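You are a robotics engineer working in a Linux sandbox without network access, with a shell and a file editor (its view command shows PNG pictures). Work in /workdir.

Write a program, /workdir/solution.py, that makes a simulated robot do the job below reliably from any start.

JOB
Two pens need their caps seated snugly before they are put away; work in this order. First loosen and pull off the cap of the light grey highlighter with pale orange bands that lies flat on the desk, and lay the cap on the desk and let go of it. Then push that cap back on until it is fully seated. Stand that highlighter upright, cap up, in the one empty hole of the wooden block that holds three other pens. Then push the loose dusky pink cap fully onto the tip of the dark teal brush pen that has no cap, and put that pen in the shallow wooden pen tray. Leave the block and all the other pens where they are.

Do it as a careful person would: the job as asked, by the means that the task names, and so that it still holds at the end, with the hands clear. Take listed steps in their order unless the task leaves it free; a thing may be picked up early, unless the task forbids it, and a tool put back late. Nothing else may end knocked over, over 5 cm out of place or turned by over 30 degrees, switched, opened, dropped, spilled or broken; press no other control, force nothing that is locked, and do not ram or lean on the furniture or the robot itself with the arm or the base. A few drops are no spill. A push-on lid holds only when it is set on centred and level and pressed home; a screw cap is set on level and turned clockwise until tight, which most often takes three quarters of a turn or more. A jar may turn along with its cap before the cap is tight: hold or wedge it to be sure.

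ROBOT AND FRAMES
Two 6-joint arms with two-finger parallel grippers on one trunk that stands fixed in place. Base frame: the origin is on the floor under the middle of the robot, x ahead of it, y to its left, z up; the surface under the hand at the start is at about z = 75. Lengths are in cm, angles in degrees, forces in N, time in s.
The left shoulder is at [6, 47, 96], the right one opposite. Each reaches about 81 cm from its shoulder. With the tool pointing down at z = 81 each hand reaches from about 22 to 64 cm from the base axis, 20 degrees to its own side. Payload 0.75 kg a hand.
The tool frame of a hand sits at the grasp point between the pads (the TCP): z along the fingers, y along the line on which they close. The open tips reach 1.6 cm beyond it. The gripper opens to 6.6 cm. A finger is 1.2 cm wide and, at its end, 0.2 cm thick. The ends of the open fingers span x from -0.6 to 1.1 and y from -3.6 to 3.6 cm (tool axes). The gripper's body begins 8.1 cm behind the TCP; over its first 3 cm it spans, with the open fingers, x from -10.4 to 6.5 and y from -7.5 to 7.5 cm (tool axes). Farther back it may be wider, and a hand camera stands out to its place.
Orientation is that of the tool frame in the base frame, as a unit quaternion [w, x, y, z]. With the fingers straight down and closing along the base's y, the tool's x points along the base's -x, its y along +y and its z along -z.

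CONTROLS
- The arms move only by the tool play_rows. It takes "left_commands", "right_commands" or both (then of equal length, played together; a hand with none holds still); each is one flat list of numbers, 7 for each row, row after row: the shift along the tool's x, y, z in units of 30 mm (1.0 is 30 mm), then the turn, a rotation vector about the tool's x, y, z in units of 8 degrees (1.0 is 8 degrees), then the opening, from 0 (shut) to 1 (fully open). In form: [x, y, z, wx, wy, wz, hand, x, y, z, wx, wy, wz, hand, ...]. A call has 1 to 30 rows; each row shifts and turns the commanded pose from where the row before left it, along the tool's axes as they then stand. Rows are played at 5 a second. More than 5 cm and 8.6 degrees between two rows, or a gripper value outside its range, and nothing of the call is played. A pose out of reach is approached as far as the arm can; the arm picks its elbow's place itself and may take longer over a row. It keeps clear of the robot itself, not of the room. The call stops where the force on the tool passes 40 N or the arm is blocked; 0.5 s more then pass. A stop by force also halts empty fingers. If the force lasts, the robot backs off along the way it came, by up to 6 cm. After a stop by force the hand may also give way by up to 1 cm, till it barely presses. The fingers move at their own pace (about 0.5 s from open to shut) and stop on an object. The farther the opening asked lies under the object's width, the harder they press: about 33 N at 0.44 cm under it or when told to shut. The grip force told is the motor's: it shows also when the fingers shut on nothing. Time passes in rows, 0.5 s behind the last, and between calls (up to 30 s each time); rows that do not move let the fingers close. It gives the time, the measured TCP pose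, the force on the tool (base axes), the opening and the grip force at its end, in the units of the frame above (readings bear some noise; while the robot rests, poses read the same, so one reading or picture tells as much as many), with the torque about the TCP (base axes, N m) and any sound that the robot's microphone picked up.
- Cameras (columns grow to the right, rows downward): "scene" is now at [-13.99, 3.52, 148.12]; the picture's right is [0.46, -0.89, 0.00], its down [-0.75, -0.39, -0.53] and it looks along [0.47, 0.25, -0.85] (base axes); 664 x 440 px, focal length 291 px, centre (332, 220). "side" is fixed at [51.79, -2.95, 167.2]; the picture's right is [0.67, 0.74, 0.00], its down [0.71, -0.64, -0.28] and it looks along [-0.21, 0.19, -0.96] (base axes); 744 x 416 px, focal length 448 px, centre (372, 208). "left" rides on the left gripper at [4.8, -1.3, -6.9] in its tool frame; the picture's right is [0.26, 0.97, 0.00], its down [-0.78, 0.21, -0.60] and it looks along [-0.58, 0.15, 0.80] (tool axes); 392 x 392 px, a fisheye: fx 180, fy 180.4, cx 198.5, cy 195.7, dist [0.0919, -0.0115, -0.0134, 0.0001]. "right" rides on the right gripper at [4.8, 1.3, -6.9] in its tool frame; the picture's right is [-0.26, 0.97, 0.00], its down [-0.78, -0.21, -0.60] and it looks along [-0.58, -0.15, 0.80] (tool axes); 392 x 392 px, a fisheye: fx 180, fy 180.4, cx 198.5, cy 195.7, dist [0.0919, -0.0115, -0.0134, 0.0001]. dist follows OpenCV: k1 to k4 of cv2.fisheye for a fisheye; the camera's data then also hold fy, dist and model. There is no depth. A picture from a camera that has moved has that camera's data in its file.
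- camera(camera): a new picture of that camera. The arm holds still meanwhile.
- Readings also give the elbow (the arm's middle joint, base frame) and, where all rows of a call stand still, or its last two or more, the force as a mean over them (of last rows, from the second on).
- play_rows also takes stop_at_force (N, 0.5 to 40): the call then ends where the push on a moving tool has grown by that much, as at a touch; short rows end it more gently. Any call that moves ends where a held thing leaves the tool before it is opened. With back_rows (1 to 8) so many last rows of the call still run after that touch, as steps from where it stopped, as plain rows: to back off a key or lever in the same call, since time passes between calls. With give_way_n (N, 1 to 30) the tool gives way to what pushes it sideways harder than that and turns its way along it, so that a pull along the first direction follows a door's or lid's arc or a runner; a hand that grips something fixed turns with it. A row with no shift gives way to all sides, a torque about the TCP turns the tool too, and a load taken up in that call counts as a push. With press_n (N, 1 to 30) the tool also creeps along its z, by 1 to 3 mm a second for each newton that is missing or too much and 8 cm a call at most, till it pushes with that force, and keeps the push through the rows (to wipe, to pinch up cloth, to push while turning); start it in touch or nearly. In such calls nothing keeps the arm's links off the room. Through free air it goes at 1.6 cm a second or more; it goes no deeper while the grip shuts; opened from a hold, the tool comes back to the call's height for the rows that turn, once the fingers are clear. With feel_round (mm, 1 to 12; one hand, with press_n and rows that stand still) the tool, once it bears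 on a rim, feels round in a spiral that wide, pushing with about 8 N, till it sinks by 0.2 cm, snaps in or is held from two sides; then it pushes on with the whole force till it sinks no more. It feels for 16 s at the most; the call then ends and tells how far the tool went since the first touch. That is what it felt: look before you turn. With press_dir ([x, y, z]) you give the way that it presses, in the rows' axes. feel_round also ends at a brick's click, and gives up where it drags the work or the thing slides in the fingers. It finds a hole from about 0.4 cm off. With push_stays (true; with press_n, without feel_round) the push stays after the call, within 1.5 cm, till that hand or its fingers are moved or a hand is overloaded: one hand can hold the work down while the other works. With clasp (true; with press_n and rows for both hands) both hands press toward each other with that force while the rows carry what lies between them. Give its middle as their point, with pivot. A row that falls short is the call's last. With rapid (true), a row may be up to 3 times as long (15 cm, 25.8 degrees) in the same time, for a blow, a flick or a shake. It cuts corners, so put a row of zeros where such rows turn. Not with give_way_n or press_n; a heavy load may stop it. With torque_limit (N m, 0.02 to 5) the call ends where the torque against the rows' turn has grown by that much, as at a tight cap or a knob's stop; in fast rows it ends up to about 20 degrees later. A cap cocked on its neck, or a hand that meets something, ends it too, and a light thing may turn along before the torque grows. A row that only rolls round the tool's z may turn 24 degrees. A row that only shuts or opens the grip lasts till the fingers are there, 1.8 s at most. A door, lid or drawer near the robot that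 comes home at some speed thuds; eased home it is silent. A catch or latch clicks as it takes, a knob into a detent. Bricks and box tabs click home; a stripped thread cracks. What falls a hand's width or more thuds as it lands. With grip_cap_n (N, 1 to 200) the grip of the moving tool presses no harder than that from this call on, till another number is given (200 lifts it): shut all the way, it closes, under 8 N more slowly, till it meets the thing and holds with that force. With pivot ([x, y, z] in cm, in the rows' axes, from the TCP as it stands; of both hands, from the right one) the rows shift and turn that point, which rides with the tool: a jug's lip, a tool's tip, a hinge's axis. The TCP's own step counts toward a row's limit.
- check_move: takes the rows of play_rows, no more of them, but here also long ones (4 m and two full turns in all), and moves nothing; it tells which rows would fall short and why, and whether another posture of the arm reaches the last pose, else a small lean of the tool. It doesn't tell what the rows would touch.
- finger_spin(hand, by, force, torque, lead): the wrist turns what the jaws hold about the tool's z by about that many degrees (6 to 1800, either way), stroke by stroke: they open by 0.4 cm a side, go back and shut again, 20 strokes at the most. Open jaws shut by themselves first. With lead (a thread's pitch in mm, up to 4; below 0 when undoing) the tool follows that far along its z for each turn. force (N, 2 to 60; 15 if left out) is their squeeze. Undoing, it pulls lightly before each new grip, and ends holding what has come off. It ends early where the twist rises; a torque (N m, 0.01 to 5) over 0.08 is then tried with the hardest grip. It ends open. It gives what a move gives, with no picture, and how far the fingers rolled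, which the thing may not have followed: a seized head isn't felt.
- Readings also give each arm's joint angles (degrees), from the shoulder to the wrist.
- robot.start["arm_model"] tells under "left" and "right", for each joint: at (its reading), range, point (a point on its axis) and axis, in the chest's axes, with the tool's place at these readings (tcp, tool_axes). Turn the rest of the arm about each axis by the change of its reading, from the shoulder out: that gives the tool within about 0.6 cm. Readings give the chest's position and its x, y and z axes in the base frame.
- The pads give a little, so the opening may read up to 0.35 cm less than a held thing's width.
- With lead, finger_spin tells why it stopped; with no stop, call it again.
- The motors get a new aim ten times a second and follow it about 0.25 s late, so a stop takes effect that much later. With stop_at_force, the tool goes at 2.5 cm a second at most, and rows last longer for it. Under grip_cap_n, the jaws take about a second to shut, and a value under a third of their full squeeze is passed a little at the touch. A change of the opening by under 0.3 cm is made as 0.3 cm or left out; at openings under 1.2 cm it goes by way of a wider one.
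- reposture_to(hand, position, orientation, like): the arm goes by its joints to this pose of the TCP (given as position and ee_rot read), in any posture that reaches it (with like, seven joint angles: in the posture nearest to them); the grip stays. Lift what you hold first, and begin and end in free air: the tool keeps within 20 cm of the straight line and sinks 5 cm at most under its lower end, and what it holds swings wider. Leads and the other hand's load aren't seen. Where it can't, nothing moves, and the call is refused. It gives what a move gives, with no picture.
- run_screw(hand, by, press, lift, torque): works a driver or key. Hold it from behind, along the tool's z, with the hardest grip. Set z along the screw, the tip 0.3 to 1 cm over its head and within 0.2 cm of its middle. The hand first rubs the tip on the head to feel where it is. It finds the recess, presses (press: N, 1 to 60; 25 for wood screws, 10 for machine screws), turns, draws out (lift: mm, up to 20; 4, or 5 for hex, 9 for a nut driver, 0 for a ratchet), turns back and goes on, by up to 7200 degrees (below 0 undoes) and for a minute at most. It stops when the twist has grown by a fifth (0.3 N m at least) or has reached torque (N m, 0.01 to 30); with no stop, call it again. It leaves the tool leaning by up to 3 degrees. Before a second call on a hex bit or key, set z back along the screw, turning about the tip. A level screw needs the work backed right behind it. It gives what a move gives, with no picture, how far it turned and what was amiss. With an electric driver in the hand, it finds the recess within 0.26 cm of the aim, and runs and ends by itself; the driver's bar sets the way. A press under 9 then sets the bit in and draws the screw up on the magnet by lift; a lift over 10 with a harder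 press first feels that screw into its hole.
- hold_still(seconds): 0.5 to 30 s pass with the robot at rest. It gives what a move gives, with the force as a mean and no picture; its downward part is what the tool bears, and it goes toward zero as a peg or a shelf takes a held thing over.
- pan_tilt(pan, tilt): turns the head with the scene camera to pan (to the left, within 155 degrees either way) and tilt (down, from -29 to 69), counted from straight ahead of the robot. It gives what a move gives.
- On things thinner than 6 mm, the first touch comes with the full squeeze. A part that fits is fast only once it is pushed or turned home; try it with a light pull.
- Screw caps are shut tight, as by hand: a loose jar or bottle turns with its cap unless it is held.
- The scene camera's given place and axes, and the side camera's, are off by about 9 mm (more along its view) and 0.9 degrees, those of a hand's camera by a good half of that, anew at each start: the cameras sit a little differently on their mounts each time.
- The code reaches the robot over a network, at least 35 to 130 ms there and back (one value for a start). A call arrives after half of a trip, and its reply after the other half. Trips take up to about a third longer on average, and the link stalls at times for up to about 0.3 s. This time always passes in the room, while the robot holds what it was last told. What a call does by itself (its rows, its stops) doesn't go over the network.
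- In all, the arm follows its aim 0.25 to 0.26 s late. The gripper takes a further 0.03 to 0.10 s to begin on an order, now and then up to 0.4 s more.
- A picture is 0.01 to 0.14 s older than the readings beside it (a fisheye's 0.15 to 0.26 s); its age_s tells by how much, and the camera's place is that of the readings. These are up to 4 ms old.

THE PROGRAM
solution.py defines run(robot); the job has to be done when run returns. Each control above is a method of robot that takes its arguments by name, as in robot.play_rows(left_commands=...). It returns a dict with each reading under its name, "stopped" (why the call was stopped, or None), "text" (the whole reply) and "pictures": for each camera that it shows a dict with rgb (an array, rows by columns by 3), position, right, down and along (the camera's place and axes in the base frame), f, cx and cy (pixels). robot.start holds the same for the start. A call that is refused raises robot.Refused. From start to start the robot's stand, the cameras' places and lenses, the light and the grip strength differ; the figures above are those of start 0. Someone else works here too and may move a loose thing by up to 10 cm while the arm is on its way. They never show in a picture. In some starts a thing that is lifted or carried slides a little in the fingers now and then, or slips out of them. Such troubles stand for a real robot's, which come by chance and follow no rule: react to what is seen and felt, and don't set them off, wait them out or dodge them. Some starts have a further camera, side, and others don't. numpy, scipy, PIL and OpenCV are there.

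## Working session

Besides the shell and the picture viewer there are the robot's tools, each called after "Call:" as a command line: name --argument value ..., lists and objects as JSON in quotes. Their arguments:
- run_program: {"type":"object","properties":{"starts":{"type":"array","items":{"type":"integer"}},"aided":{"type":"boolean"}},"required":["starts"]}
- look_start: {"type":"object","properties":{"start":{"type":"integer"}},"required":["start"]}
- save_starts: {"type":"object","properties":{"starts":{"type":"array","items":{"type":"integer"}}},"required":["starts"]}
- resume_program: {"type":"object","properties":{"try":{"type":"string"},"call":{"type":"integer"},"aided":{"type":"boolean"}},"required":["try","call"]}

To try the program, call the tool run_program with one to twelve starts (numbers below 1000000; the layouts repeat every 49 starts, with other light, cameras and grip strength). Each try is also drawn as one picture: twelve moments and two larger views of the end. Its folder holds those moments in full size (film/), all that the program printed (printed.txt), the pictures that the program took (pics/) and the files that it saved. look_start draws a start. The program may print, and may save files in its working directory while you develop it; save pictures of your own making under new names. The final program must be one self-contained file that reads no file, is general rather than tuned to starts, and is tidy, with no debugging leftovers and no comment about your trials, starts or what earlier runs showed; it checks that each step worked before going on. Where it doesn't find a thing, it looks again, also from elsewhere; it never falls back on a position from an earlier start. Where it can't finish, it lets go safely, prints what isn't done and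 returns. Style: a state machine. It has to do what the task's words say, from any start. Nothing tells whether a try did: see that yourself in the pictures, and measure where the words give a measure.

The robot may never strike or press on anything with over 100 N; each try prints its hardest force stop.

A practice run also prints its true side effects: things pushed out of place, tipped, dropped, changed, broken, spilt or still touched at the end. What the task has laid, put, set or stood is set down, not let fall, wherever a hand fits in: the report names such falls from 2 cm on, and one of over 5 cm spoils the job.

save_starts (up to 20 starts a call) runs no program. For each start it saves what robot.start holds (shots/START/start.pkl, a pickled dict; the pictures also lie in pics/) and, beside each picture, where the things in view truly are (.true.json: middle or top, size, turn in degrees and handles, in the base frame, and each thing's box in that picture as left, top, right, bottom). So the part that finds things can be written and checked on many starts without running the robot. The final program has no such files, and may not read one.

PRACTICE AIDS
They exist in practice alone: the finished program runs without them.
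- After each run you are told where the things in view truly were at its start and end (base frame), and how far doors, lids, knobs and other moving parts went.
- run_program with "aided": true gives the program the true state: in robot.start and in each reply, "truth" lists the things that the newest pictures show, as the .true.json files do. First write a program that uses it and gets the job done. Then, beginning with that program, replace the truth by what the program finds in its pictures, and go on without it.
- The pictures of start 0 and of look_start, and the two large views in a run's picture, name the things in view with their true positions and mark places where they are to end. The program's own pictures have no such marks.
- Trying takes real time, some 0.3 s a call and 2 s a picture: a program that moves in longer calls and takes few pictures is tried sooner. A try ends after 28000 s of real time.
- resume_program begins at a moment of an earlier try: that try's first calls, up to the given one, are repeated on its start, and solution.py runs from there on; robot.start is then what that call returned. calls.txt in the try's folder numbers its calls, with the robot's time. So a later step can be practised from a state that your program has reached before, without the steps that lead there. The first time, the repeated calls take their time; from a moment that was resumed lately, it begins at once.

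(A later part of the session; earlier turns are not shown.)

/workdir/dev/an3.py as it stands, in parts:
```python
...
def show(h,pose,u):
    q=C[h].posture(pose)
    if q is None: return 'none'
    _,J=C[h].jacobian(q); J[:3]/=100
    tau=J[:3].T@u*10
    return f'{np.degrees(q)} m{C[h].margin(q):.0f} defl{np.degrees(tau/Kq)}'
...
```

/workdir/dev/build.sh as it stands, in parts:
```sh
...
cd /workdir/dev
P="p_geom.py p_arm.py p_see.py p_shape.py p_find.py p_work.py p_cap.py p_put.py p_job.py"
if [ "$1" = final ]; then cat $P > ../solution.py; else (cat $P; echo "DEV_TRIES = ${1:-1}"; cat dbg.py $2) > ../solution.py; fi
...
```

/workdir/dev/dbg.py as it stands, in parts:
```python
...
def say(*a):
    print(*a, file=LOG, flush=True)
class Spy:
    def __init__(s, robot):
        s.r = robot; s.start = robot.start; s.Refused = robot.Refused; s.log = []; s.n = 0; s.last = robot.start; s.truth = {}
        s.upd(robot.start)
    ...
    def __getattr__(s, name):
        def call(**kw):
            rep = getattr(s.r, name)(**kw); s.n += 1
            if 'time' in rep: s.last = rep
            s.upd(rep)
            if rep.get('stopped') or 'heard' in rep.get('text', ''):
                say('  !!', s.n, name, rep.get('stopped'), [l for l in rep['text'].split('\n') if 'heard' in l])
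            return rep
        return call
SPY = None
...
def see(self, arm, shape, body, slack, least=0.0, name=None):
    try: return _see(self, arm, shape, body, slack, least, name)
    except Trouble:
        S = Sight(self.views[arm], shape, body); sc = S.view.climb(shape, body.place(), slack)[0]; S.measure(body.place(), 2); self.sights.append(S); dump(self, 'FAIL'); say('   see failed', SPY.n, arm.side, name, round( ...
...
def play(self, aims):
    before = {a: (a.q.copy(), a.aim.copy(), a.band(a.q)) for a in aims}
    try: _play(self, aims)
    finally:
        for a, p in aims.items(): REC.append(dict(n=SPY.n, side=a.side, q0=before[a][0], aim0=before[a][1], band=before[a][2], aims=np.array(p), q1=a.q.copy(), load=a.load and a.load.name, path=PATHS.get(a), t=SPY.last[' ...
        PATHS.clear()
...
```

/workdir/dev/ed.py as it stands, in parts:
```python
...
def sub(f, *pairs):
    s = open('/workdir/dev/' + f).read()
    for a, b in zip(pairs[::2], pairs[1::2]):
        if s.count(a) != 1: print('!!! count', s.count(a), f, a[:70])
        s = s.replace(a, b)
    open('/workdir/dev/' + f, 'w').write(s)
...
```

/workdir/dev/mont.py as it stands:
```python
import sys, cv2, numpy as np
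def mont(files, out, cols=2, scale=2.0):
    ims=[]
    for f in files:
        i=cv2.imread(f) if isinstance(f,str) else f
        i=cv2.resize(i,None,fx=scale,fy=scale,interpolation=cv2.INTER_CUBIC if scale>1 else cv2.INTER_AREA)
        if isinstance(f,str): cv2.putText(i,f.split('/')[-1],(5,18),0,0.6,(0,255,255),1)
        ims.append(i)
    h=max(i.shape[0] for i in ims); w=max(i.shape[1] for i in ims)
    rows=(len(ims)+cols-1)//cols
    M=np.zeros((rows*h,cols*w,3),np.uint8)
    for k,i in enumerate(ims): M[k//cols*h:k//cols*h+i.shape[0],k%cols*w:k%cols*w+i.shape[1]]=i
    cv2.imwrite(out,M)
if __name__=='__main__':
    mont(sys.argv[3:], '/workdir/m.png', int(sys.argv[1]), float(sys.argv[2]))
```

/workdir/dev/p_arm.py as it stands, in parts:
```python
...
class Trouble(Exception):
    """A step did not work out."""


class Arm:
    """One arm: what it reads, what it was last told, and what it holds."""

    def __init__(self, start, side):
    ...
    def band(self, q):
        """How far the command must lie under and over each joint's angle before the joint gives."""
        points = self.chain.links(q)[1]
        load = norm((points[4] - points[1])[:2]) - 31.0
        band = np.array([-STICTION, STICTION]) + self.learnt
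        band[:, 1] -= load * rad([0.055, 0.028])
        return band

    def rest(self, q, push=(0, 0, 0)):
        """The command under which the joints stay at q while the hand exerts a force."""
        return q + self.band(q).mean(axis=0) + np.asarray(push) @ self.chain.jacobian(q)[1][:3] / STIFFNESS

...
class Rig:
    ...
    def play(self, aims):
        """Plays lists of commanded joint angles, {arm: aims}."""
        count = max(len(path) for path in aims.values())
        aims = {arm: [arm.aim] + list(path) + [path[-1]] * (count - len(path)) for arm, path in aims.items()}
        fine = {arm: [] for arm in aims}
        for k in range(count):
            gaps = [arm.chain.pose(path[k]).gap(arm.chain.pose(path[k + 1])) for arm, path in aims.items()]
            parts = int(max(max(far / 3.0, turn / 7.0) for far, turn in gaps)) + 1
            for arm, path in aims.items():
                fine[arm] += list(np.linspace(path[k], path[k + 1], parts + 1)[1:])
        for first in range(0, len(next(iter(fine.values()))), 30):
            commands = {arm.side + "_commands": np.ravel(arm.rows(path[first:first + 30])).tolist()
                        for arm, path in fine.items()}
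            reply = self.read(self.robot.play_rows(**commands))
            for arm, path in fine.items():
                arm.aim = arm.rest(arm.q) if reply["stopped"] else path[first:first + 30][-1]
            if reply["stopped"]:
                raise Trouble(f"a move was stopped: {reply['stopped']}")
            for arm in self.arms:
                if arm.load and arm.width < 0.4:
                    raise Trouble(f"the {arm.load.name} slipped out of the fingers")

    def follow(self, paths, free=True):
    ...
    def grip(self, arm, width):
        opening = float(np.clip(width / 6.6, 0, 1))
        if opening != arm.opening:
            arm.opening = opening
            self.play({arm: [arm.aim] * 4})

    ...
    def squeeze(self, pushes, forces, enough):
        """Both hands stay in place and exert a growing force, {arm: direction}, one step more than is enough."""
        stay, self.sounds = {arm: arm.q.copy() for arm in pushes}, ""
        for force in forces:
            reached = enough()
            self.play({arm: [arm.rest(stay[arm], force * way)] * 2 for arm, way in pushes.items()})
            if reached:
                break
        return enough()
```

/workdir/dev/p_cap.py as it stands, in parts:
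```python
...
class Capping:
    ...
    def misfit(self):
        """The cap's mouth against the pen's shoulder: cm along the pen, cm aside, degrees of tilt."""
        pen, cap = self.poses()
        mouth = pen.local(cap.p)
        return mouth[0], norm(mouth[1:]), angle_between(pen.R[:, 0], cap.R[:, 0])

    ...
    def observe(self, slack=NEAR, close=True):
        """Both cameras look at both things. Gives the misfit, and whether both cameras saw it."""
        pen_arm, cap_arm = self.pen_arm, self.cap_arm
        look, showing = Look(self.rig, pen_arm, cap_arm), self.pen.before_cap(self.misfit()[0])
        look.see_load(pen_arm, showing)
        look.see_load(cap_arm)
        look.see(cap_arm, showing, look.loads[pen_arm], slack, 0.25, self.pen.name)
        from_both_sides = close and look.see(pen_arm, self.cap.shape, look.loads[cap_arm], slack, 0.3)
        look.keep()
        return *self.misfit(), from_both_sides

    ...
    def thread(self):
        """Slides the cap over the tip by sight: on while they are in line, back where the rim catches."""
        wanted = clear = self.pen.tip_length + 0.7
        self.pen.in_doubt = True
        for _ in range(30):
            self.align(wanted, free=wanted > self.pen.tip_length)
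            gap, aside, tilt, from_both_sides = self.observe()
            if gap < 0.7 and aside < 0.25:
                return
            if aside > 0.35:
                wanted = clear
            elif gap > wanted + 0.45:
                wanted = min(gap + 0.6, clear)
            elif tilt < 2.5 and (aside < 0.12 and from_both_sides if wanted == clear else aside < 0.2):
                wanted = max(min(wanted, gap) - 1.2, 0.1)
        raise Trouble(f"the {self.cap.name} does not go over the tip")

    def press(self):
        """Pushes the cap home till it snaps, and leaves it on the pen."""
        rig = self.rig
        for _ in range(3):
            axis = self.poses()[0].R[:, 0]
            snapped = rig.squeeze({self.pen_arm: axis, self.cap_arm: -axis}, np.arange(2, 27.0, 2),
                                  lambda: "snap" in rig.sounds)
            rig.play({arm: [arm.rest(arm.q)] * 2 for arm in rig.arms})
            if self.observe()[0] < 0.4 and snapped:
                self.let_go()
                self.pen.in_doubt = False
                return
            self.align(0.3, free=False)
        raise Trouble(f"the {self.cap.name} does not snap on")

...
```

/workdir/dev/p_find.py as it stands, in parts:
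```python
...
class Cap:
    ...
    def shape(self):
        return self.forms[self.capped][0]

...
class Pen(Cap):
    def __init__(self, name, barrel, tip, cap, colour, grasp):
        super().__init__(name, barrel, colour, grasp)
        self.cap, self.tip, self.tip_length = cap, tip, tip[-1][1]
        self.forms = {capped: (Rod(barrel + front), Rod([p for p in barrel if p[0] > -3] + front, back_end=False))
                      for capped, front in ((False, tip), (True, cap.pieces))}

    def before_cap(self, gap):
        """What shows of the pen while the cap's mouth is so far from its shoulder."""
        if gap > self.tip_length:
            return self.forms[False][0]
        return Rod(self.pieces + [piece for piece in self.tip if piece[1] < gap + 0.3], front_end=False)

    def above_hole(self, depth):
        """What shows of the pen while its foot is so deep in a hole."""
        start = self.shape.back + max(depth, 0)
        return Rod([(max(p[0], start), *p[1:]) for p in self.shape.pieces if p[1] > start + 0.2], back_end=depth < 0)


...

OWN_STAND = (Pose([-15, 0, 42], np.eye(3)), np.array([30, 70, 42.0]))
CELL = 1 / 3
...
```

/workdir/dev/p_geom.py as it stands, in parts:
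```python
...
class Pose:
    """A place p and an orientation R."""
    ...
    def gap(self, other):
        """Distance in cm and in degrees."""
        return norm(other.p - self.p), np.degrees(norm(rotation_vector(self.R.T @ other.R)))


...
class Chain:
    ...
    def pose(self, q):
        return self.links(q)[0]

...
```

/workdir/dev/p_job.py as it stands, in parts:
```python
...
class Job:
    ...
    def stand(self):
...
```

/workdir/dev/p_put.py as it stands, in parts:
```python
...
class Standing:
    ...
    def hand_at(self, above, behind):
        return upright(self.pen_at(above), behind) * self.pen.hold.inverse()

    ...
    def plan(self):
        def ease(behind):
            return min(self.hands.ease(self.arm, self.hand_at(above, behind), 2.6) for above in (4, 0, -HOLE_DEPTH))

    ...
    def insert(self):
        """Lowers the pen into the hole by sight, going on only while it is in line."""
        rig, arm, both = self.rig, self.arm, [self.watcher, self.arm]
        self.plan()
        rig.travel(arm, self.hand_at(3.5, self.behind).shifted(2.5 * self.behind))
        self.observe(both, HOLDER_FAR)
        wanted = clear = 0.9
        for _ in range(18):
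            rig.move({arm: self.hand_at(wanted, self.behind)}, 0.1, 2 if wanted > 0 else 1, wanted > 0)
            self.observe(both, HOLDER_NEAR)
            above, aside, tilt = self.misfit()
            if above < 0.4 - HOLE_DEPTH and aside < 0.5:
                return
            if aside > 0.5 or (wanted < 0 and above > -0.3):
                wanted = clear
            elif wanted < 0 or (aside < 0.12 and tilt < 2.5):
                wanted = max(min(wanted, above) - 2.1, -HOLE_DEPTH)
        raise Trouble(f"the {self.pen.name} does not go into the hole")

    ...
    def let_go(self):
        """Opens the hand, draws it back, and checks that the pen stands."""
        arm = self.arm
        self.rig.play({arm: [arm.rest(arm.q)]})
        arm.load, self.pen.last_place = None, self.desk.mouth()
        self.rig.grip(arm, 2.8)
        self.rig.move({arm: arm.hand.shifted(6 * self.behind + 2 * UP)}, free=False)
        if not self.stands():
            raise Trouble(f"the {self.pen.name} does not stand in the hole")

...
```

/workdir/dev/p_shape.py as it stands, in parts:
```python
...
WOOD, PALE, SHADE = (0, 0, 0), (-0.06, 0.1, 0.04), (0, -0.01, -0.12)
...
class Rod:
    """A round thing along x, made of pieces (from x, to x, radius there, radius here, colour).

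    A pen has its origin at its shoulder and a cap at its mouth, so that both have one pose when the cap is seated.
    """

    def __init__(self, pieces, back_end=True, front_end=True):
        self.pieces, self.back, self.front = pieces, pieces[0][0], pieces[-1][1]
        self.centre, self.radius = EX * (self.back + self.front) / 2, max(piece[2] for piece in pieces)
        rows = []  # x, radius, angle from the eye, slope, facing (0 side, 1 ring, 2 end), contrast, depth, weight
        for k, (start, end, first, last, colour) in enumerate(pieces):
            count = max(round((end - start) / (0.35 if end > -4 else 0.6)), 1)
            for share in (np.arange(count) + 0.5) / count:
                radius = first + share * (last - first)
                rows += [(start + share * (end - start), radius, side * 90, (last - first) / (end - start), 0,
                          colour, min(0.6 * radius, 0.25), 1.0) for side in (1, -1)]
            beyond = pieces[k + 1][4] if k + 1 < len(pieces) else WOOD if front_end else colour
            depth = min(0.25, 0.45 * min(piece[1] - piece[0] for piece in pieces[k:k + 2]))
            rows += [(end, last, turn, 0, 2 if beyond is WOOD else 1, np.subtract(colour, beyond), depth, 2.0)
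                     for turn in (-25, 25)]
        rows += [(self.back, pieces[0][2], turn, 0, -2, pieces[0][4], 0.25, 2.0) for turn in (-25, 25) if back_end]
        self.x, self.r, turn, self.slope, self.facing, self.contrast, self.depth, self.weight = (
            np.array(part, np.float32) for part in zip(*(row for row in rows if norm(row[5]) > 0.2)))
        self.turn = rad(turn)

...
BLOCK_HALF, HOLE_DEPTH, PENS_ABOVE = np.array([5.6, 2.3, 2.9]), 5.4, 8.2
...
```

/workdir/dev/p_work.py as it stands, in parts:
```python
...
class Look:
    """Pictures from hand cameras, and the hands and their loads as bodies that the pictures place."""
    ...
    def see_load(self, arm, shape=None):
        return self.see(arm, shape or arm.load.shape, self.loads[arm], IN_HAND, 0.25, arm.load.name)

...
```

View /workdir/m.png

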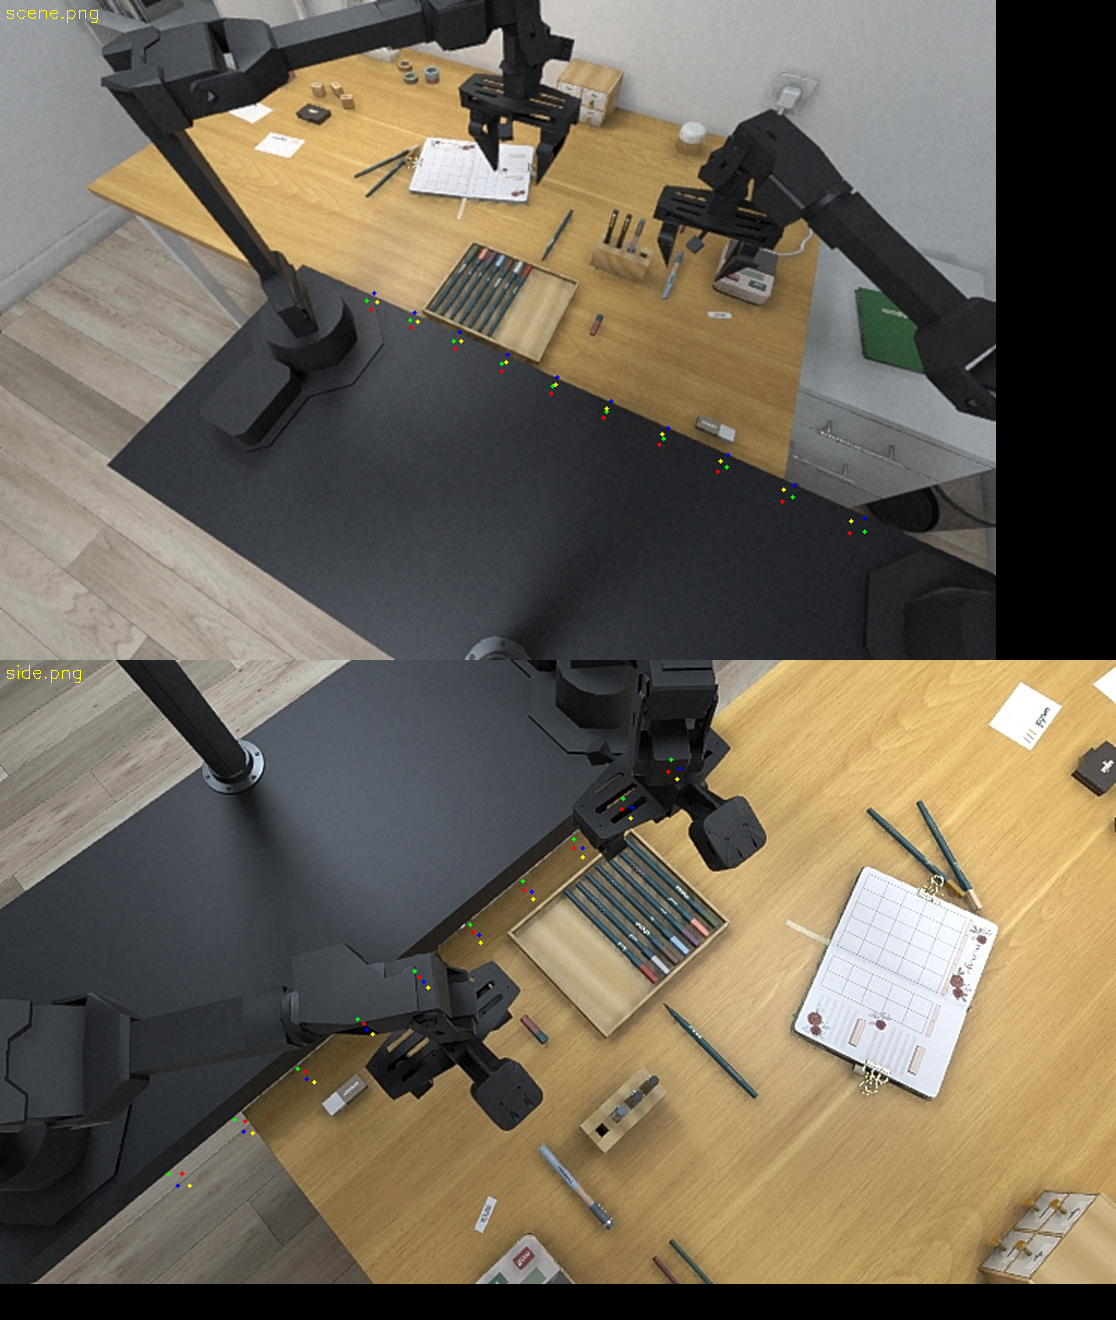

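```bash
cd /workdir/runs/019_start1037; sed -n '/== recap/,/== survey/p' log.txt | grep -v ' bias ' | sed -n '/meeting/,$p' | cut -c1-175 | head -60; cd ../019_start8;  sed -n '/== cap_brush call 214/,/== recover/p' log.txt | cut -c1-175
```

```text
  meeting [ 36. -14.  84.] hd 90.0 el 0.0 ups [ 0.5  -0.    0.87] [-0.87  0.    0.5 ]
   travel 87 r to [ 36.14 -17.41  84.22] err [-0.01 -0.04  0.16] margin 40 [ 26.  30.  98.  40.  71. 103.]
   travel 88 l to [35.87 -6.65 84.11] err [ 0.04 -0.09  0.32] margin 22 [  72.   41.   94. -106.   37. -124.]
   look 90 [0.76, 0.66, 0.61]
  MISFIT [4.23 2.07 3.91 0.  ] true gap 4.67
   move 93 l err [-0.09 -0.28  0.71] 0.8deg at [34.79 -8.69 84.42]
   look 95 [0.76, 0.68, 0.6, 0.33]
  MISFIT [2.97 1.28 5.6  1.  ] true gap 3.15
   move 98 l err [ 0.01 -0.01 -0.  ] 0.2deg at [35.32 -8.51 83.2 ]
   look 100 [0.76, 0.6, 0.53, 0.34]
  MISFIT [3.   0.21 2.48 1.  ] true gap 2.88
   move 101 l err [-0.06  0.06 -0.04] 0.2deg at [35.42 -8.43 83.2 ]
   look 103 [0.76, 0.64, 0.5, 0.43]
  MISFIT [3.15 0.07 1.04 1.  ] true gap 2.89
   move 105 l err [-0.03  0.01  0.02] 0.2deg at [35.43 -9.7  83.34]
   look 107 [0.75, 0.47, 0.5, 0.31]
  MISFIT [1.98 0.08 2.39 1.  ] true gap 1.68
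   move 110 l err [-0.05  0.03 -0.1 ] 0.4deg at [ 35.43 -10.95  83.19]
   look 112 [0.73, 0.61, 0.47, 0.45]
  MISFIT [-0.13  0.02  2.03  1.  ] true gap 0.39
  !! 124 play_rows None ['heard: snap']
  !! 125 play_rows stopped in row 2 (left hand): the force on the tool passed its limit at 40 N (the readings are from after the stop); the commanded pose is now the measured 
  TROUBLE 125 a move was stopped: stopped in row 2 (left hand): the force on the tool passed its limit at 40 N (the readings are from after the stop); the commanded pose is no
== recover call 125 t 229.8 cpu 15
  !! 127 play_rows None ['heard: pop']
   move 127 l err [-0.1   0.02 -0.35] 0.5deg at [34.87 -6.45 82.83] r err [ 0.05 -0.04  0.01] 0.1deg at [ 35.7  -16.77  83.83]
  place [33.56 -9.9  75.55] hd 150.0 el 0.0
   travel 128 l to [31.01 -8.41 79.04] err [ 2.03  1.57 -0.01] margin 23 [  74.   46.   80.  -54.   38. -107.]
   move 129 l err [ 2.03  1.83 -1.13] 13.6deg at [33.04 -6.58 77.01]
   move 130 l err [ 1.93  1.56 -0.56] 14.2deg at [32.94 -6.85 77.13]
   move 131 l err [ 2.4   2.07 -1.08] 14.4deg at [33.41 -6.34 76.16]
   move 132 l err [ 2.29  1.64 -0.41] 14.3deg at [33.3  -6.76 76.38]
   move 133 l err [ 3.57  2.46 -0.65] 14.3deg at [34.58 -5.94 75.69]
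   move 134 l err [ 2.61  1.73 -0.11] 14.2deg at [33.62 -6.67 75.78]
   move 135 l err [4.28 2.48 0.25] 14.8deg at [35.29 -5.93 75.68]
   move 136 l err [4.76 2.57 0.67] 14.9deg at [35.77 -5.84 75.66]
   move 139 l err [2.15 0.56 0.72] 14.1deg at [40.61 -4.45 79.05]
   move 141 l err [ 1.4  -0.29  0.95] 14.0deg at [42.04 -4.76 83.04]
  find highlighter's cap True [35.11  1.45 75.55] hd -162.4 el 0.0 0.43 true [39.7, -5.7, 75.6] y-134.0 t91
  TROUBLE 142 the highlighter's cap does not lie where it was seen
== recover call 142 t 274.4 cpu 16
   move 144 l err [ 0.97 -0.67  1.06] 13.6deg at [38.85 -3.78 86.34]
   travel 146 l to [29.65 42.   98.85] err [ 4.7  -1.78  5.53] margin 46 [ 19. -18. 110.  -8.  80.  13.]
  place [ 36.09 -14.69  75.55] hd 120.0 el 0.0
   travel 147 r to [ 37.85 -17.64  79.52] err [-0.13 -0.06 -0.22] margin 38 [ 28.  32. 102.  38.  54.  63.]
   move 148 r err [-0.18 -0.04 -0.37] 0.6deg at [ 37.66 -17.68  78.13]
   move 149 r err [-0.14 -0.04 -0.15] 0.5deg at [ 37.71 -17.68  77.89]
   move 150 r err [-0.11  0.04 -0.4 ] 0.4deg at [ 37.73 -17.59  77.19]
   move 151 r err [-0.17 -0.04 -0.44] 0.5deg at [ 37.68 -17.68  76.7 ]
   move 152 r err [-0.16  0.   -0.32] 0.6deg at [ 37.69 -17.64  76.37]
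   move 153 r err [-0.12  0.11  0.03] 0.4deg at [ 37.73 -17.53  76.27]
   move 154 r err [0.   0.22 0.48] 0.6deg at [ 37.85 -17.42  76.27]
   move 157 r err [-0.07  0.03 -0.35] 0.5deg at [ 37.79 -17.37  78.68]
   move 159 r err [-0.    0.02 -0.32] 0.4deg at [ 37.79 -17.35  81.37]
   look 160 [0.94]
  recognised highlighter False [ 37.91 -17.8   75.55] hd 120.0 el 0.0 true [37.9, -17.7, 75.5] y29.0 t90
   travel 161 r to [ 29.65 -42.    98.85] err [ 0.19 -0.13 -0.59] margin 49 [ 11. -19. 123.   0.  77.  12.]
== clear call 161 t 324.6 cpu 17
   travel 162 l to [29.65 42.   98.85] err [ 4.95 -1.8   5.59] margin 46 [ 19. -18. 110.  -8.  80.  13.]
== survey call 162 t 327.6 cpu 17
== cap_brush call 214 t 412.2 cpu 29
   travel 216 l to [49.96 17.56 83.5 ] err [0.92 1.75 1.37] margin 22 [31. 48. 53.  1. 86. 36.]
   look 217 [0.91]
      l w 5.49 bias [ 0.41  0.22 -0.04] [-0.5   0.81  0.24]
  recognised brush pen False [53.52 17.3  75.5 ] hd -179.7 el 0.0 true [54.0, 18.0, 75.5] y-90.0 t90
  pinch brush pen left 14.1 hold at -2.20 y 0.00 deep -0.00 lean 10.0 yaw 0.0 roll 0
   move 220 l err [0.45 1.39 0.22] 5.2deg at [51.07 18.68 79.22]
   look 221 [0.9]
      l w 4.51 bias [ 0.43 -0.02 -0.03] [-0.26  1.02  0.34]
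   move 224 l err [ 0.16  1.23 -0.04] 4.6deg at [50.78 18.55 76.76]
   look 225 [0.7]
      l w 2.8 bias [0.2  0.44 0.  ] [-0.54  1.05  0.22]
   move 227 l err [ 0.09  1.02 -0.36] 3.9deg at [50.68 18.27 76.14]
   move 228 l err [0.48 0.91 0.33] 3.6deg at [51.07 18.16 75.73]
  TROUBLE 230 the fingers missed the brush pen
== recover call 230 t 447.6 cpu 29
```

```bash
cd /workdir/runs/019_start1037; sed -n '/== recap/,/== recover/p' log.txt | grep ' bias ' | cut -c1-140 | tail -14;  python ../../dev/mont.py 2 0.7 look_095_l.jpg look_095_r.jpg look_112_l.jpg look_112_r.jpg
```

```text
      r w 0.96 bias [-0.1   0.11  0.9 ] [ 0.63 -1.76 -0.33] hold at -3.40 y -0.01 deep 0.22 lean 26.9 yaw 0.4 true [35.8, -17.7, 83.6] y-1.0
      l w 1.11 bias [ 0.31 -0.85  0.07] [ 0.93  0.75 -0.3 ] hold at 2.18 y -0.03 deep 0.05 lean 33.8 yaw -0.0 true [36.0, -9.2, 83.2] y179.0
      r w 0.96 bias [-0.07  0.11  0.76] [ 0.5  -0.68 -0.05] hold at -3.41 y -0.03 deep 0.37 lean 28.6 yaw 0.1 true [35.9, -17.7, 83.5] y-1.0
      l w 1.11 bias [ 0.27 -0.71  0.05] [ 1.35  0.42 -0.96] hold at 2.15 y -0.04 deep 0.03 lean 35.8 yaw 0.0 true [36.1, -10.4, 83.3] y179.0
      r w 0.96 bias [-0.04  0.07  0.72] [ 0.89 -0.21 -0.71] hold at -3.43 y -0.05 deep 0.47 lean 29.6 yaw 0.0 true [35.9, -17.7, 83.5] y-1.0
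      l w 1.11 bias [ 0.25 -0.66  0.08] [ 1.56  1.13 -1.25] hold at 2.95 y -0.02 deep -0.01 lean 35.0 yaw 0.2 true [36.1, -11.7, 83.2] y177.
      r w 5.46 bias [ 0.06 -0.05 -0.09] [ 0.61  0.16 -0.29]
      r w 5.46 bias [ 0.34  0.15 -0.04] [-0.58  0.3   0.4 ]
      r w 4.47 bias [0.33 0.02 0.4 ] [-0.32 -1.84  0.27]
      r w 2.76 bias [ 0.25 -0.07  0.53] [-0.17 -2.73  0.16]
      r w 0.96 bias [ 0.25 -0.07  0.53] [-0.17 -2.73  0.16] hold at -3.42 y -0.01 deep 0.07 lean 27.4 yaw 0.6 true [37.6, -17.9, 80.2] y29.0
      l w 5.52 bias [-0.04 -0.03  0.56] [ 0.54  0.59 -0.1 ]
      l w 4.53 bias [0.14 0.06 0.55] [ 0.58  0.44 -0.59]
      l w 2.82 bias [0.23 0.21 0.5 ] [ 0.67  0.34 -1.08]
```

View /workdir/m.png

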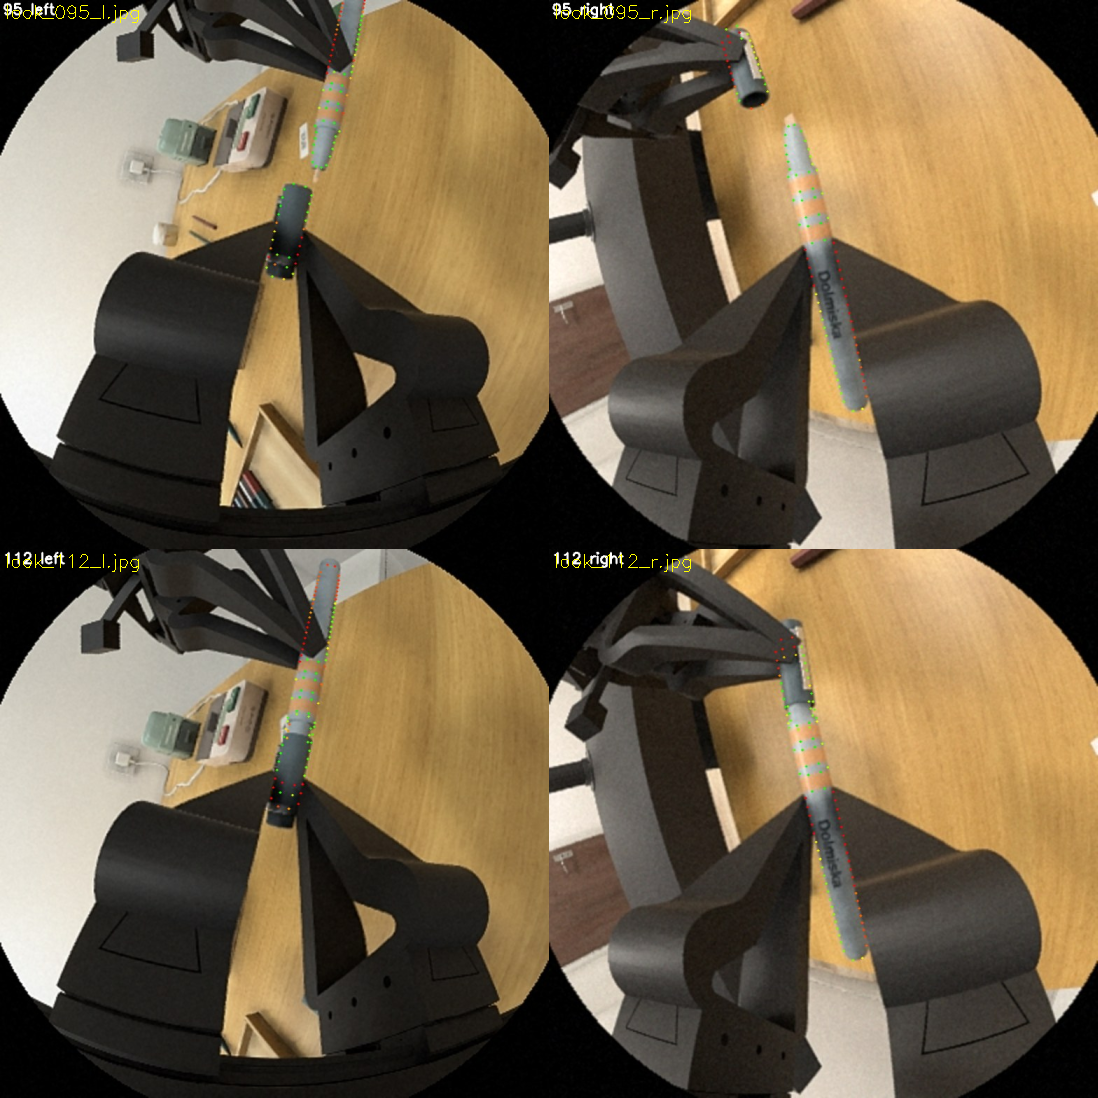

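```bash
cd /workdir/runs; for d in 01[6-9]_*; do echo -n "$d: "; awk '/^   look /{l=$2} /^   move /{l=$2} /MISFIT/{m=$0} /heard: snap/{split(m,a,"true gap"); printf "snap %dN (gap%s)  ", 2*($2-l), a[2]} /heard: pop/{printf "pop %d  ", $2-l}' $d/log.txt; echo; done; sed -n '/== cap_brush call 236/,/== recover/p' 019_start8/log.txt | grep -E "MISFIT|meeting|pinch|travel" | cut -c1-140
```

```text
016_start0: pop 6  snap 14N (gap 0.43)  snap 12N (gap 0.71)  
016_start1: pop 6  
017_start1: pop 5  snap 10N (gap 0.1)  snap 12N (gap 0.41)  
017_start11: pop 6  snap 12N (gap 0.18)  
017_start4: pop 5  snap 12N (gap 0.48)  snap 10N (gap 0.21)  
017_start5: pop 5  snap 10N (gap 0.21)  snap 12N (gap 0.62)  
018_start11: pop 5  snap 10N (gap 0.09)  snap 12N (gap 0.93)  
018_start6: pop 5  snap 14N (gap 0.7)  snap 12N (gap 0.61)  
018_start7: pop 6  snap 10N (gap 0.09)  snap 10N (gap 0.44)  
019_start1037: pop 5  snap 24N (gap 0.39)  pop 15  
019_start20: pop 5  snap 10N (gap 0.33)  snap 10N (gap 0.22)  
019_start52345: pop 6  snap 12N (gap 0.58)  snap 12N (gap 0.33)  
019_start777: pop 5  
019_start8: pop 5  snap 10N (gap 0.58)  snap 12N (gap 0.72)  
019_start9: pop 5  snap 12N (gap 0.48)  snap 14N (gap 0.82)  
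   travel 239 l to [49.71 16.78 83.38] err [0.32 0.65 0.44] margin 25 [29. 45. 62. 12. 76. 30.]
  pinch brush pen left 11.1 hold at -2.20 y 0.00 deep -0.00 lean 10.0 yaw 0.0 roll 10
   travel 258 r to [33.87  1.41 83.64] err [ 0.19 -0.07  0.68] margin 30 [ 70.  40.  74. -32.  59. -95.]
  pinch pink cap right 20.0 hold at 2.80 y 0.00 deep -0.00 lean 28.0 yaw 0.0 roll 0
  meeting [30. -8. 84.] hd -110.0 el 0.0 ups [-0.81  0.3   0.5 ] [ 0.47 -0.17  0.87]
   travel 274 r to [ 35.93 -13.68  85.19] err [-0.09 -0.02 -0.63] margin 28 [ 61.  20. 111. -43.  43. -88.]
   travel 277 l to [30.73 -5.74 84.03] err [ 0.49 -0.12 -1.1 ] margin 27 [  78.   41.   95.  -92.   42. -142.]
   travel 281 r to [ 26.73 -17.16  84.05] err [-0.11 -0.03 -0.38] margin 33 [ 33.  14. 129.  59.  48. 105.]
  MISFIT [6.56 2.63 4.56 0.  ] true gap 6.87
  MISFIT [4.37 0.2  2.35 1.  ] true gap 4.19
  MISFIT [4.61 0.1  0.94 1.  ] true gap 4.41
  MISFIT [3.28 0.31 3.58 1.  ] true gap 3.31
  MISFIT [3.54 0.18 0.7  1.  ] true gap 3.62
  MISFIT [2.54 0.23 1.13 1.  ] true gap 2.74
  MISFIT [2.54 0.23 0.97 1.  ] true gap 2.61
  MISFIT [2.56 0.22 0.22 1.  ] true gap 2.68
  MISFIT [2.57 0.24 0.23 1.  ] true gap 2.72
  MISFIT [2.58 0.25 0.58 1.  ] true gap 2.62
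  MISFIT [2.58 0.25 1.09 1.  ] true gap 2.69
  MISFIT [2.58 0.24 0.61 1.  ] true gap 2.59
  MISFIT [2.57 0.25 0.47 1.  ] true gap 2.66
  MISFIT [2.57 0.25 0.89 1.  ] true gap 2.67
  MISFIT [2.57 0.25 0.69 1.  ] true gap 2.67
  MISFIT [2.57 0.25 0.47 1.  ] true gap 2.65
  MISFIT [2.58 0.25 0.99 1.  ] true gap 2.72
  MISFIT [2.58 0.26 0.9  1.  ] true gap 2.6
  MISFIT [2.55 0.26 0.75 1.  ] true gap 2.7
  MISFIT [2.51 0.26 0.88 1.  ] true gap 2.6
  MISFIT [2.5  0.27 0.59 1.  ] true gap 2.69
  MISFIT [2.51 0.27 1.16 1.  ] true gap 2.7
  MISFIT [2.49 0.28 0.84 1.  ] true gap 2.63
  MISFIT [2.49 0.23 0.15 1.  ] true gap 2.6
  MISFIT [2.52 0.26 0.82 1.  ] true gap 2.61
  MISFIT [2.52 0.25 0.64 1.  ] true gap 2.71
  MISFIT [2.52 0.25 0.5  1.  ] true gap 2.71
  MISFIT [2.53 0.24 0.22 1.  ] true gap 2.7
  MISFIT [2.53 0.23 0.27 1.  ] true gap 2.71
  MISFIT [2.52 0.24 0.1  1.  ] true gap 2.71
  MISFIT [2.52 0.23 0.48 1.  ] true gap 2.68
```

```bash
cd /workdir/runs; sed -n '/behind/,/== clear/p' 019_start52345/log.txt | grep -v ' bias ' | cut -c1-150 | head -40; sed -n '/== cap_brush/,/== put/p' 019_start20/log.txt | grep -E "MISFIT|meeting" | cut -c1-140
```

```text
  behind [-0.17 -0.98  0.  ]
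   travel 164 l to [41.49 -0.82 89.29] err [0.36 0.16 0.54] margin 32 [ 68.  36.  92. -91.  47. -74.]
   look 165 [0.65]
  HOLE [52.93 -4.05 80.8 ] [-0.62 16.4  89.99] true [33.4, -11.0, 80.2] y-120.0 t90
  stands 165 held 0.07 [ 0.35 -0.2  -0.04]
  behind [-0.17 -0.98  0.  ]
   travel 167 r to [52.45 -6.62 92.42] err [-0.15  0.15  0.03] margin 31 [  27.   35.   84.   78.   46. -105.]
   look 169 [0.65, 0.39, 0.6, 0.39]
  HOLE [52.65 -4.34 80.8 ] [3.61 1.59 2.13] true [52.7, -7.0, 90.5] y-37.0 t3
   move 171 r err [ 0.09 -0.09  0.11] 0.3deg at [52.73 -4.51 89.96]
   look 173 [0.6, 0.52, 0.53, 0.35]
  HOLE [52.56 -4.34 80.8 ] [0.89 0.15 1.82] true [52.1, -5.9, 87.8] y-36.0 t1
   move 174 r err [ 0.03 -0.01  0.05] 0.2deg at [52.6  -4.43 89.89]
   look 176 [0.61, 0.5, 0.5, 0.35]
  HOLE [52.6  -4.32 80.8 ] [0.91 0.07 1.32] true [51.8, -5.9, 87.8] y-35.0 t2
   move 177 r err [ 0.12 -0.08 -0.03] 0.3deg at [52.73 -4.5  87.7 ]
   look 179 [0.46, 0.34, 0.52, 0.36]
  HOLE [52.63 -4.33 80.8 ] [-1.28  0.06  0.59] true [52.0, -5.9, 85.7] y-36.0 t1
   move 180 r err [0.15 0.02 0.25] 0.5deg at [52.8  -4.45 85.8 ]
   look 182 [0.45, 0.36, 0.52, 0.39]
  HOLE [52.67 -4.42 80.8 ] [-3.17  0.2   0.84] true [52.1, -6.0, 83.7] y-36.0 t1
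   move 183 r err [ 0.16 -0.04  0.21] 0.4deg at [52.9  -4.36 83.79]
   look 185 [0.45, 0.32, 0.5, 0.41]
  HOLE [52.87 -4.46 80.8 ] [-5.43  0.11  1.49] true [52.4, -6.1, 81.6] y-36.0 t2
   move 188 r err [-0.12 -0.06  0.16] 0.3deg at [ 51.6  -10.44  85.63]
   look 189 [0.47]
  HOLE [52.93 -4.48 80.8 ] None true [52.7, -6.2, 81.6] y-36.0 t0
  stands 189 free 0.64 [0.07 0.   0.02]
== clear call 189 t 365.1 cpu 24
  behind [-0.17 -0.98  0.  ]
   travel 322 l to [42.13 -1.38 89.29] err [-0.07  0.28 -0.01] margin 32 [ 68.  37.  91. -90.  47. -76.]
   look 323 [0.48]
  HOLE [53.47 -4.47 80.8 ] None true [52.7, -6.2, 81.6] y-36.0 t0
  stands 323 free 0.69 [ 0.12 -0.    0.02]
   look 324 [0.47]
  HOLE [53.48 -4.47 80.8 ] None true [52.7, -6.2, 81.6] y-36.0 t0
  stands 324 free 0.68 [0.1  0.02 0.  ]
== clear call 324 t 639.5 cpu 37
  meeting [36. -8. 84.] hd -90.0 el 0.0 ups [-0.87 -0.    0.5 ] [0.5  0.   0.87]
  MISFIT [5.95 1.4  5.83 0.  ] true gap 5.85
  MISFIT [ 4.47  0.31 10.1   1.  ] true gap 4.31
  MISFIT [4.52 0.64 1.14 1.  ] true gap 4.47
  MISFIT [4.58 0.28 0.2  1.  ] true gap 4.43
  MISFIT [4.61 0.17 0.23 1.  ] true gap 4.43
  MISFIT [4.5  0.07 0.15 1.  ] true gap 4.32
  MISFIT [3.1  0.06 0.48 1.  ] true gap 3.13
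  MISFIT [1.99 0.1  0.65 1.  ] true gap 2.03
  MISFIT [0.76 0.03 0.89 1.  ] true gap 0.72
  MISFIT [0.22 0.05 0.45 1.  ] true gap 0.22
  MISFIT [0.12 0.02 1.19 1.  ] true gap 0.02
```

```bash
cd /workdir/dev; python - <<'EOF'
from ed import *
sub('p_find.py', 'OWN_STAND = (Pose([-15, 0, 42], np.eye(3))', 'OWN_STAND = (Pose([-11, 0, 42], np.eye(3))')
sub('p_arm.py', '''    """A step did not work out."""
''', '''    """A step did not work out."""


class Stopped(Trouble):
    """The robot has ended a move early."""
''', '''            for arm, path in fine.items():
                arm.aim = arm.rest(arm.q) if reply["stopped"] else path[first:first + 30][-1]
            if reply["stopped"]:
                raise Trouble(f"a move was stopped: {reply['stopped']}")
            for arm in self.arms:
                if arm.load and arm.width < 0.4:
                    raise Trouble(f"the {arm.load.name} slipped out of the fingers")
''', '''            self.account({arm: path[first:first + 30][-1] for arm, path in fine.items()}, reply)

    def account(self, aims, reply):
        """Notes where the commands now stand. After a stop or a row out of reach they are where the arm is."""
        short = [arm for arm in aims if f"{arm.side} hand out of reach" in reply["text"]]
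        for arm, aim in aims.items():
            arm.aim = arm.q + np.clip(0, *arm.band(arm.q)) if reply["stopped"] or arm in short else aim
        for arm in self.arms:
            if arm.load and arm.width < 0.4:
                raise Trouble(f"the {arm.load.name} slipped out of the fingers")
        if reply["stopped"]:
            raise Stopped(f"a move was stopped: {reply['stopped']}")
        for arm in short:
            far, turn = arm.pose.gap(arm.chain.pose(aims[arm]))
            if far > 2 or turn > 5:
                raise Trouble(f"the {arm.side} arm fell short")
''', '''        for force in forces:
            reached = enough()
            self.play({arm: [arm.rest(stay[arm], force * way)] * 2 for arm, way in pushes.items()})
            if reached:
                break
''', '''        with suppress(Stopped):
            for force in forces:
                reached = enough()
                self.play({arm: [arm.rest(stay[arm], force * way)] * 2 for arm, way in pushes.items()})
                if reached:
                    break
''')
sub('p_shape.py', '''    def __init__(self, pieces, back_end=True, front_end=True):''', '''    def __init__(self, pieces, behind=WOOD, before=WOOD):''',
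 '''    A pen has its origin at its shoulder and a cap at its mouth, so that both have one pose when the cap is seated.
''', '''    A pen has its origin at its shoulder and a cap at its mouth, so that both have one pose when the cap is seated.
    behind and before are the colours beyond its two ends, None for an end that does not show.
''', '''pieces[k + 1][4] if k + 1 < len(pieces) else WOOD if front_end else colour''', '''pieces[k + 1][4] if k + 1 < len(pieces) else before or colour''',
 '''        rows += [(self.back, pieces[0][2], turn, 0, -2, pieces[0][4], 0.25, 2.0) for turn in (-25, 25) if back_end]
''', '''        rows += [(self.back, pieces[0][2], turn, 0, -2 if behind is WOOD else -1,
                  np.subtract(pieces[0][4], behind or pieces[0][4]), 0.25, 2.0) for turn in (-25, 25)]
''')
sub('p_find.py', 'Rod([p for p in barrel if p[0] > -3] + front, back_end=False)', 'Rod([p for p in barrel if p[0] > -3] + front, behind=None)',
 '''        if gap > self.tip_length:
            return self.forms[False][0]
        return Rod(self.pieces + [piece for piece in self.tip if piece[1] < gap + 0.3], front_end=False)
''', '''        if gap > self.tip_length:
            return self.forms[False][0], self.cap.shape
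        pieces = self.pieces + [piece for piece in self.tip if piece[1] < gap + 0.3]
        return Rod(pieces, before=None), Rod(self.cap.pieces, behind=WOOD if gap > self.tip[-1][0] else pieces[-1][4])
''', '''    def before_cap(self, gap):
        """What shows of the pen while the cap's mouth is so far from its shoulder."""''', '''    def with_cap_at(self, gap):
        """What shows of the pen and of its cap while the cap's mouth is so far from the shoulder."""''',
 '''        return Rod([(max(p[0], start), *p[1:]) for p in self.shape.pieces if p[1] > start + 0.2], back_end=depth < 0)
''', '''        pieces = [(max(p[0], start), *p[1:]) for p in self.shape.pieces if p[1] > start + 0.2]
        return Rod(pieces, behind=WOOD if depth < 0 else None)
''')
sub('p_cap.py', '''        look, showing = Look(self.rig, pen_arm, cap_arm), self.pen.before_cap(self.misfit()[0])
        look.see_load(pen_arm, showing)
        look.see_load(cap_arm)
        look.see(cap_arm, showing, look.loads[pen_arm], slack, 0.25, self.pen.name)
        from_both_sides = close and look.see(pen_arm, self.cap.shape, look.loads[cap_arm], slack, 0.3)
''', '''        look, (pen, cap) = Look(self.rig, pen_arm, cap_arm), self.pen.with_cap_at(self.misfit()[0])
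        look.see_load(pen_arm, pen)
        look.see_load(cap_arm, cap)
        look.see(cap_arm, pen, look.loads[pen_arm], slack, 0.25, self.pen.name)
        from_both_sides = close and look.see(pen_arm, cap, look.loads[cap_arm], slack, 0.3)
''', '''            if aside > 0.35:
                wanted = clear
            elif gap > wanted + 0.45:
                wanted = min(gap + 0.6, clear)
            elif tilt < 2.5 and (aside < 0.12 and from_both_sides if wanted == clear else aside < 0.2):
                wanted = max(min(wanted, gap) - 1.2, 0.1)
''', '''            if aside > 0.4:
                wanted = clear
            elif aside > 0.2 or gap > wanted + 0.45:
                wanted = min(gap + 0.5, clear)
            elif tilt < 2.5 and (wanted < clear or aside < 0.12 and from_both_sides):
                wanted = max(min(wanted, gap) - 1.2, 0.1)
''', 'np.arange(2, 27.0, 2)', 'np.arange(4, 27.0, 2)')
sub('p_put.py', 'self.hand_at(above, behind), 2.6)', 'self.hand_at(above, behind), 3.6)', 'self.rig.grip(arm, 2.8)', 'self.rig.grip(arm, 3.6)',
 'if above < 0.4 - HOLE_DEPTH and', 'if above < 0.65 - HOLE_DEPTH and', '- 2.1, -HOLE_DEPTH)', '- 2.05, 0.2 - HOLE_DEPTH)')
sub('dbg.py', '''            return rep
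        return call''', '''            for l in rep.get('text', '').split('\\n'):
                if 'out of reach' in l: say('  !! SHORT', s.n, l.replace('out of reach, approached as far as the arm can', '')[:230])
            return rep
        return call''')
EOF
grep -n "back_end\|front_end\|before_cap" p_*.py dbg.py; sed -n 57,75p p_shape.py
```

```text
    def __init__(self, pieces, behind=WOOD, before=WOOD):
        self.pieces, self.back, self.front = pieces, pieces[0][0], pieces[-1][1]
        self.centre, self.radius = EX * (self.back + self.front) / 2, max(piece[2] for piece in pieces)
        rows = []  # x, radius, angle from the eye, slope, facing (0 side, 1 ring, 2 end), contrast, depth, weight
        for k, (start, end, first, last, colour) in enumerate(pieces):
            count = max(round((end - start) / (0.35 if end > -4 else 0.6)), 1)
            for share in (np.arange(count) + 0.5) / count:
                radius = first + share * (last - first)
                rows += [(start + share * (end - start), radius, side * 90, (last - first) / (end - start), 0,
                          colour, min(0.6 * radius, 0.25), 1.0) for side in (1, -1)]
            beyond = pieces[k + 1][4] if k + 1 < len(pieces) else before or colour
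            depth = min(0.25, 0.45 * min(piece[1] - piece[0] for piece in pieces[k:k + 2]))
            rows += [(end, last, turn, 0, 2 if beyond is WOOD else 1, np.subtract(colour, beyond), depth, 2.0)
                     for turn in (-25, 25)]
        rows += [(self.back, pieces[0][2], turn, 0, -2 if behind is WOOD else -1,
                  np.subtract(pieces[0][4], behind or pieces[0][4]), 0.25, 2.0) for turn in (-25, 25)]
        self.x, self.r, turn, self.slope, self.facing, self.contrast, self.depth, self.weight = (
            np.array(part, np.float32) for part in zip(*(row for row in rows if norm(row[5]) > 0.2)))
        self.turn = rad(turn)
```

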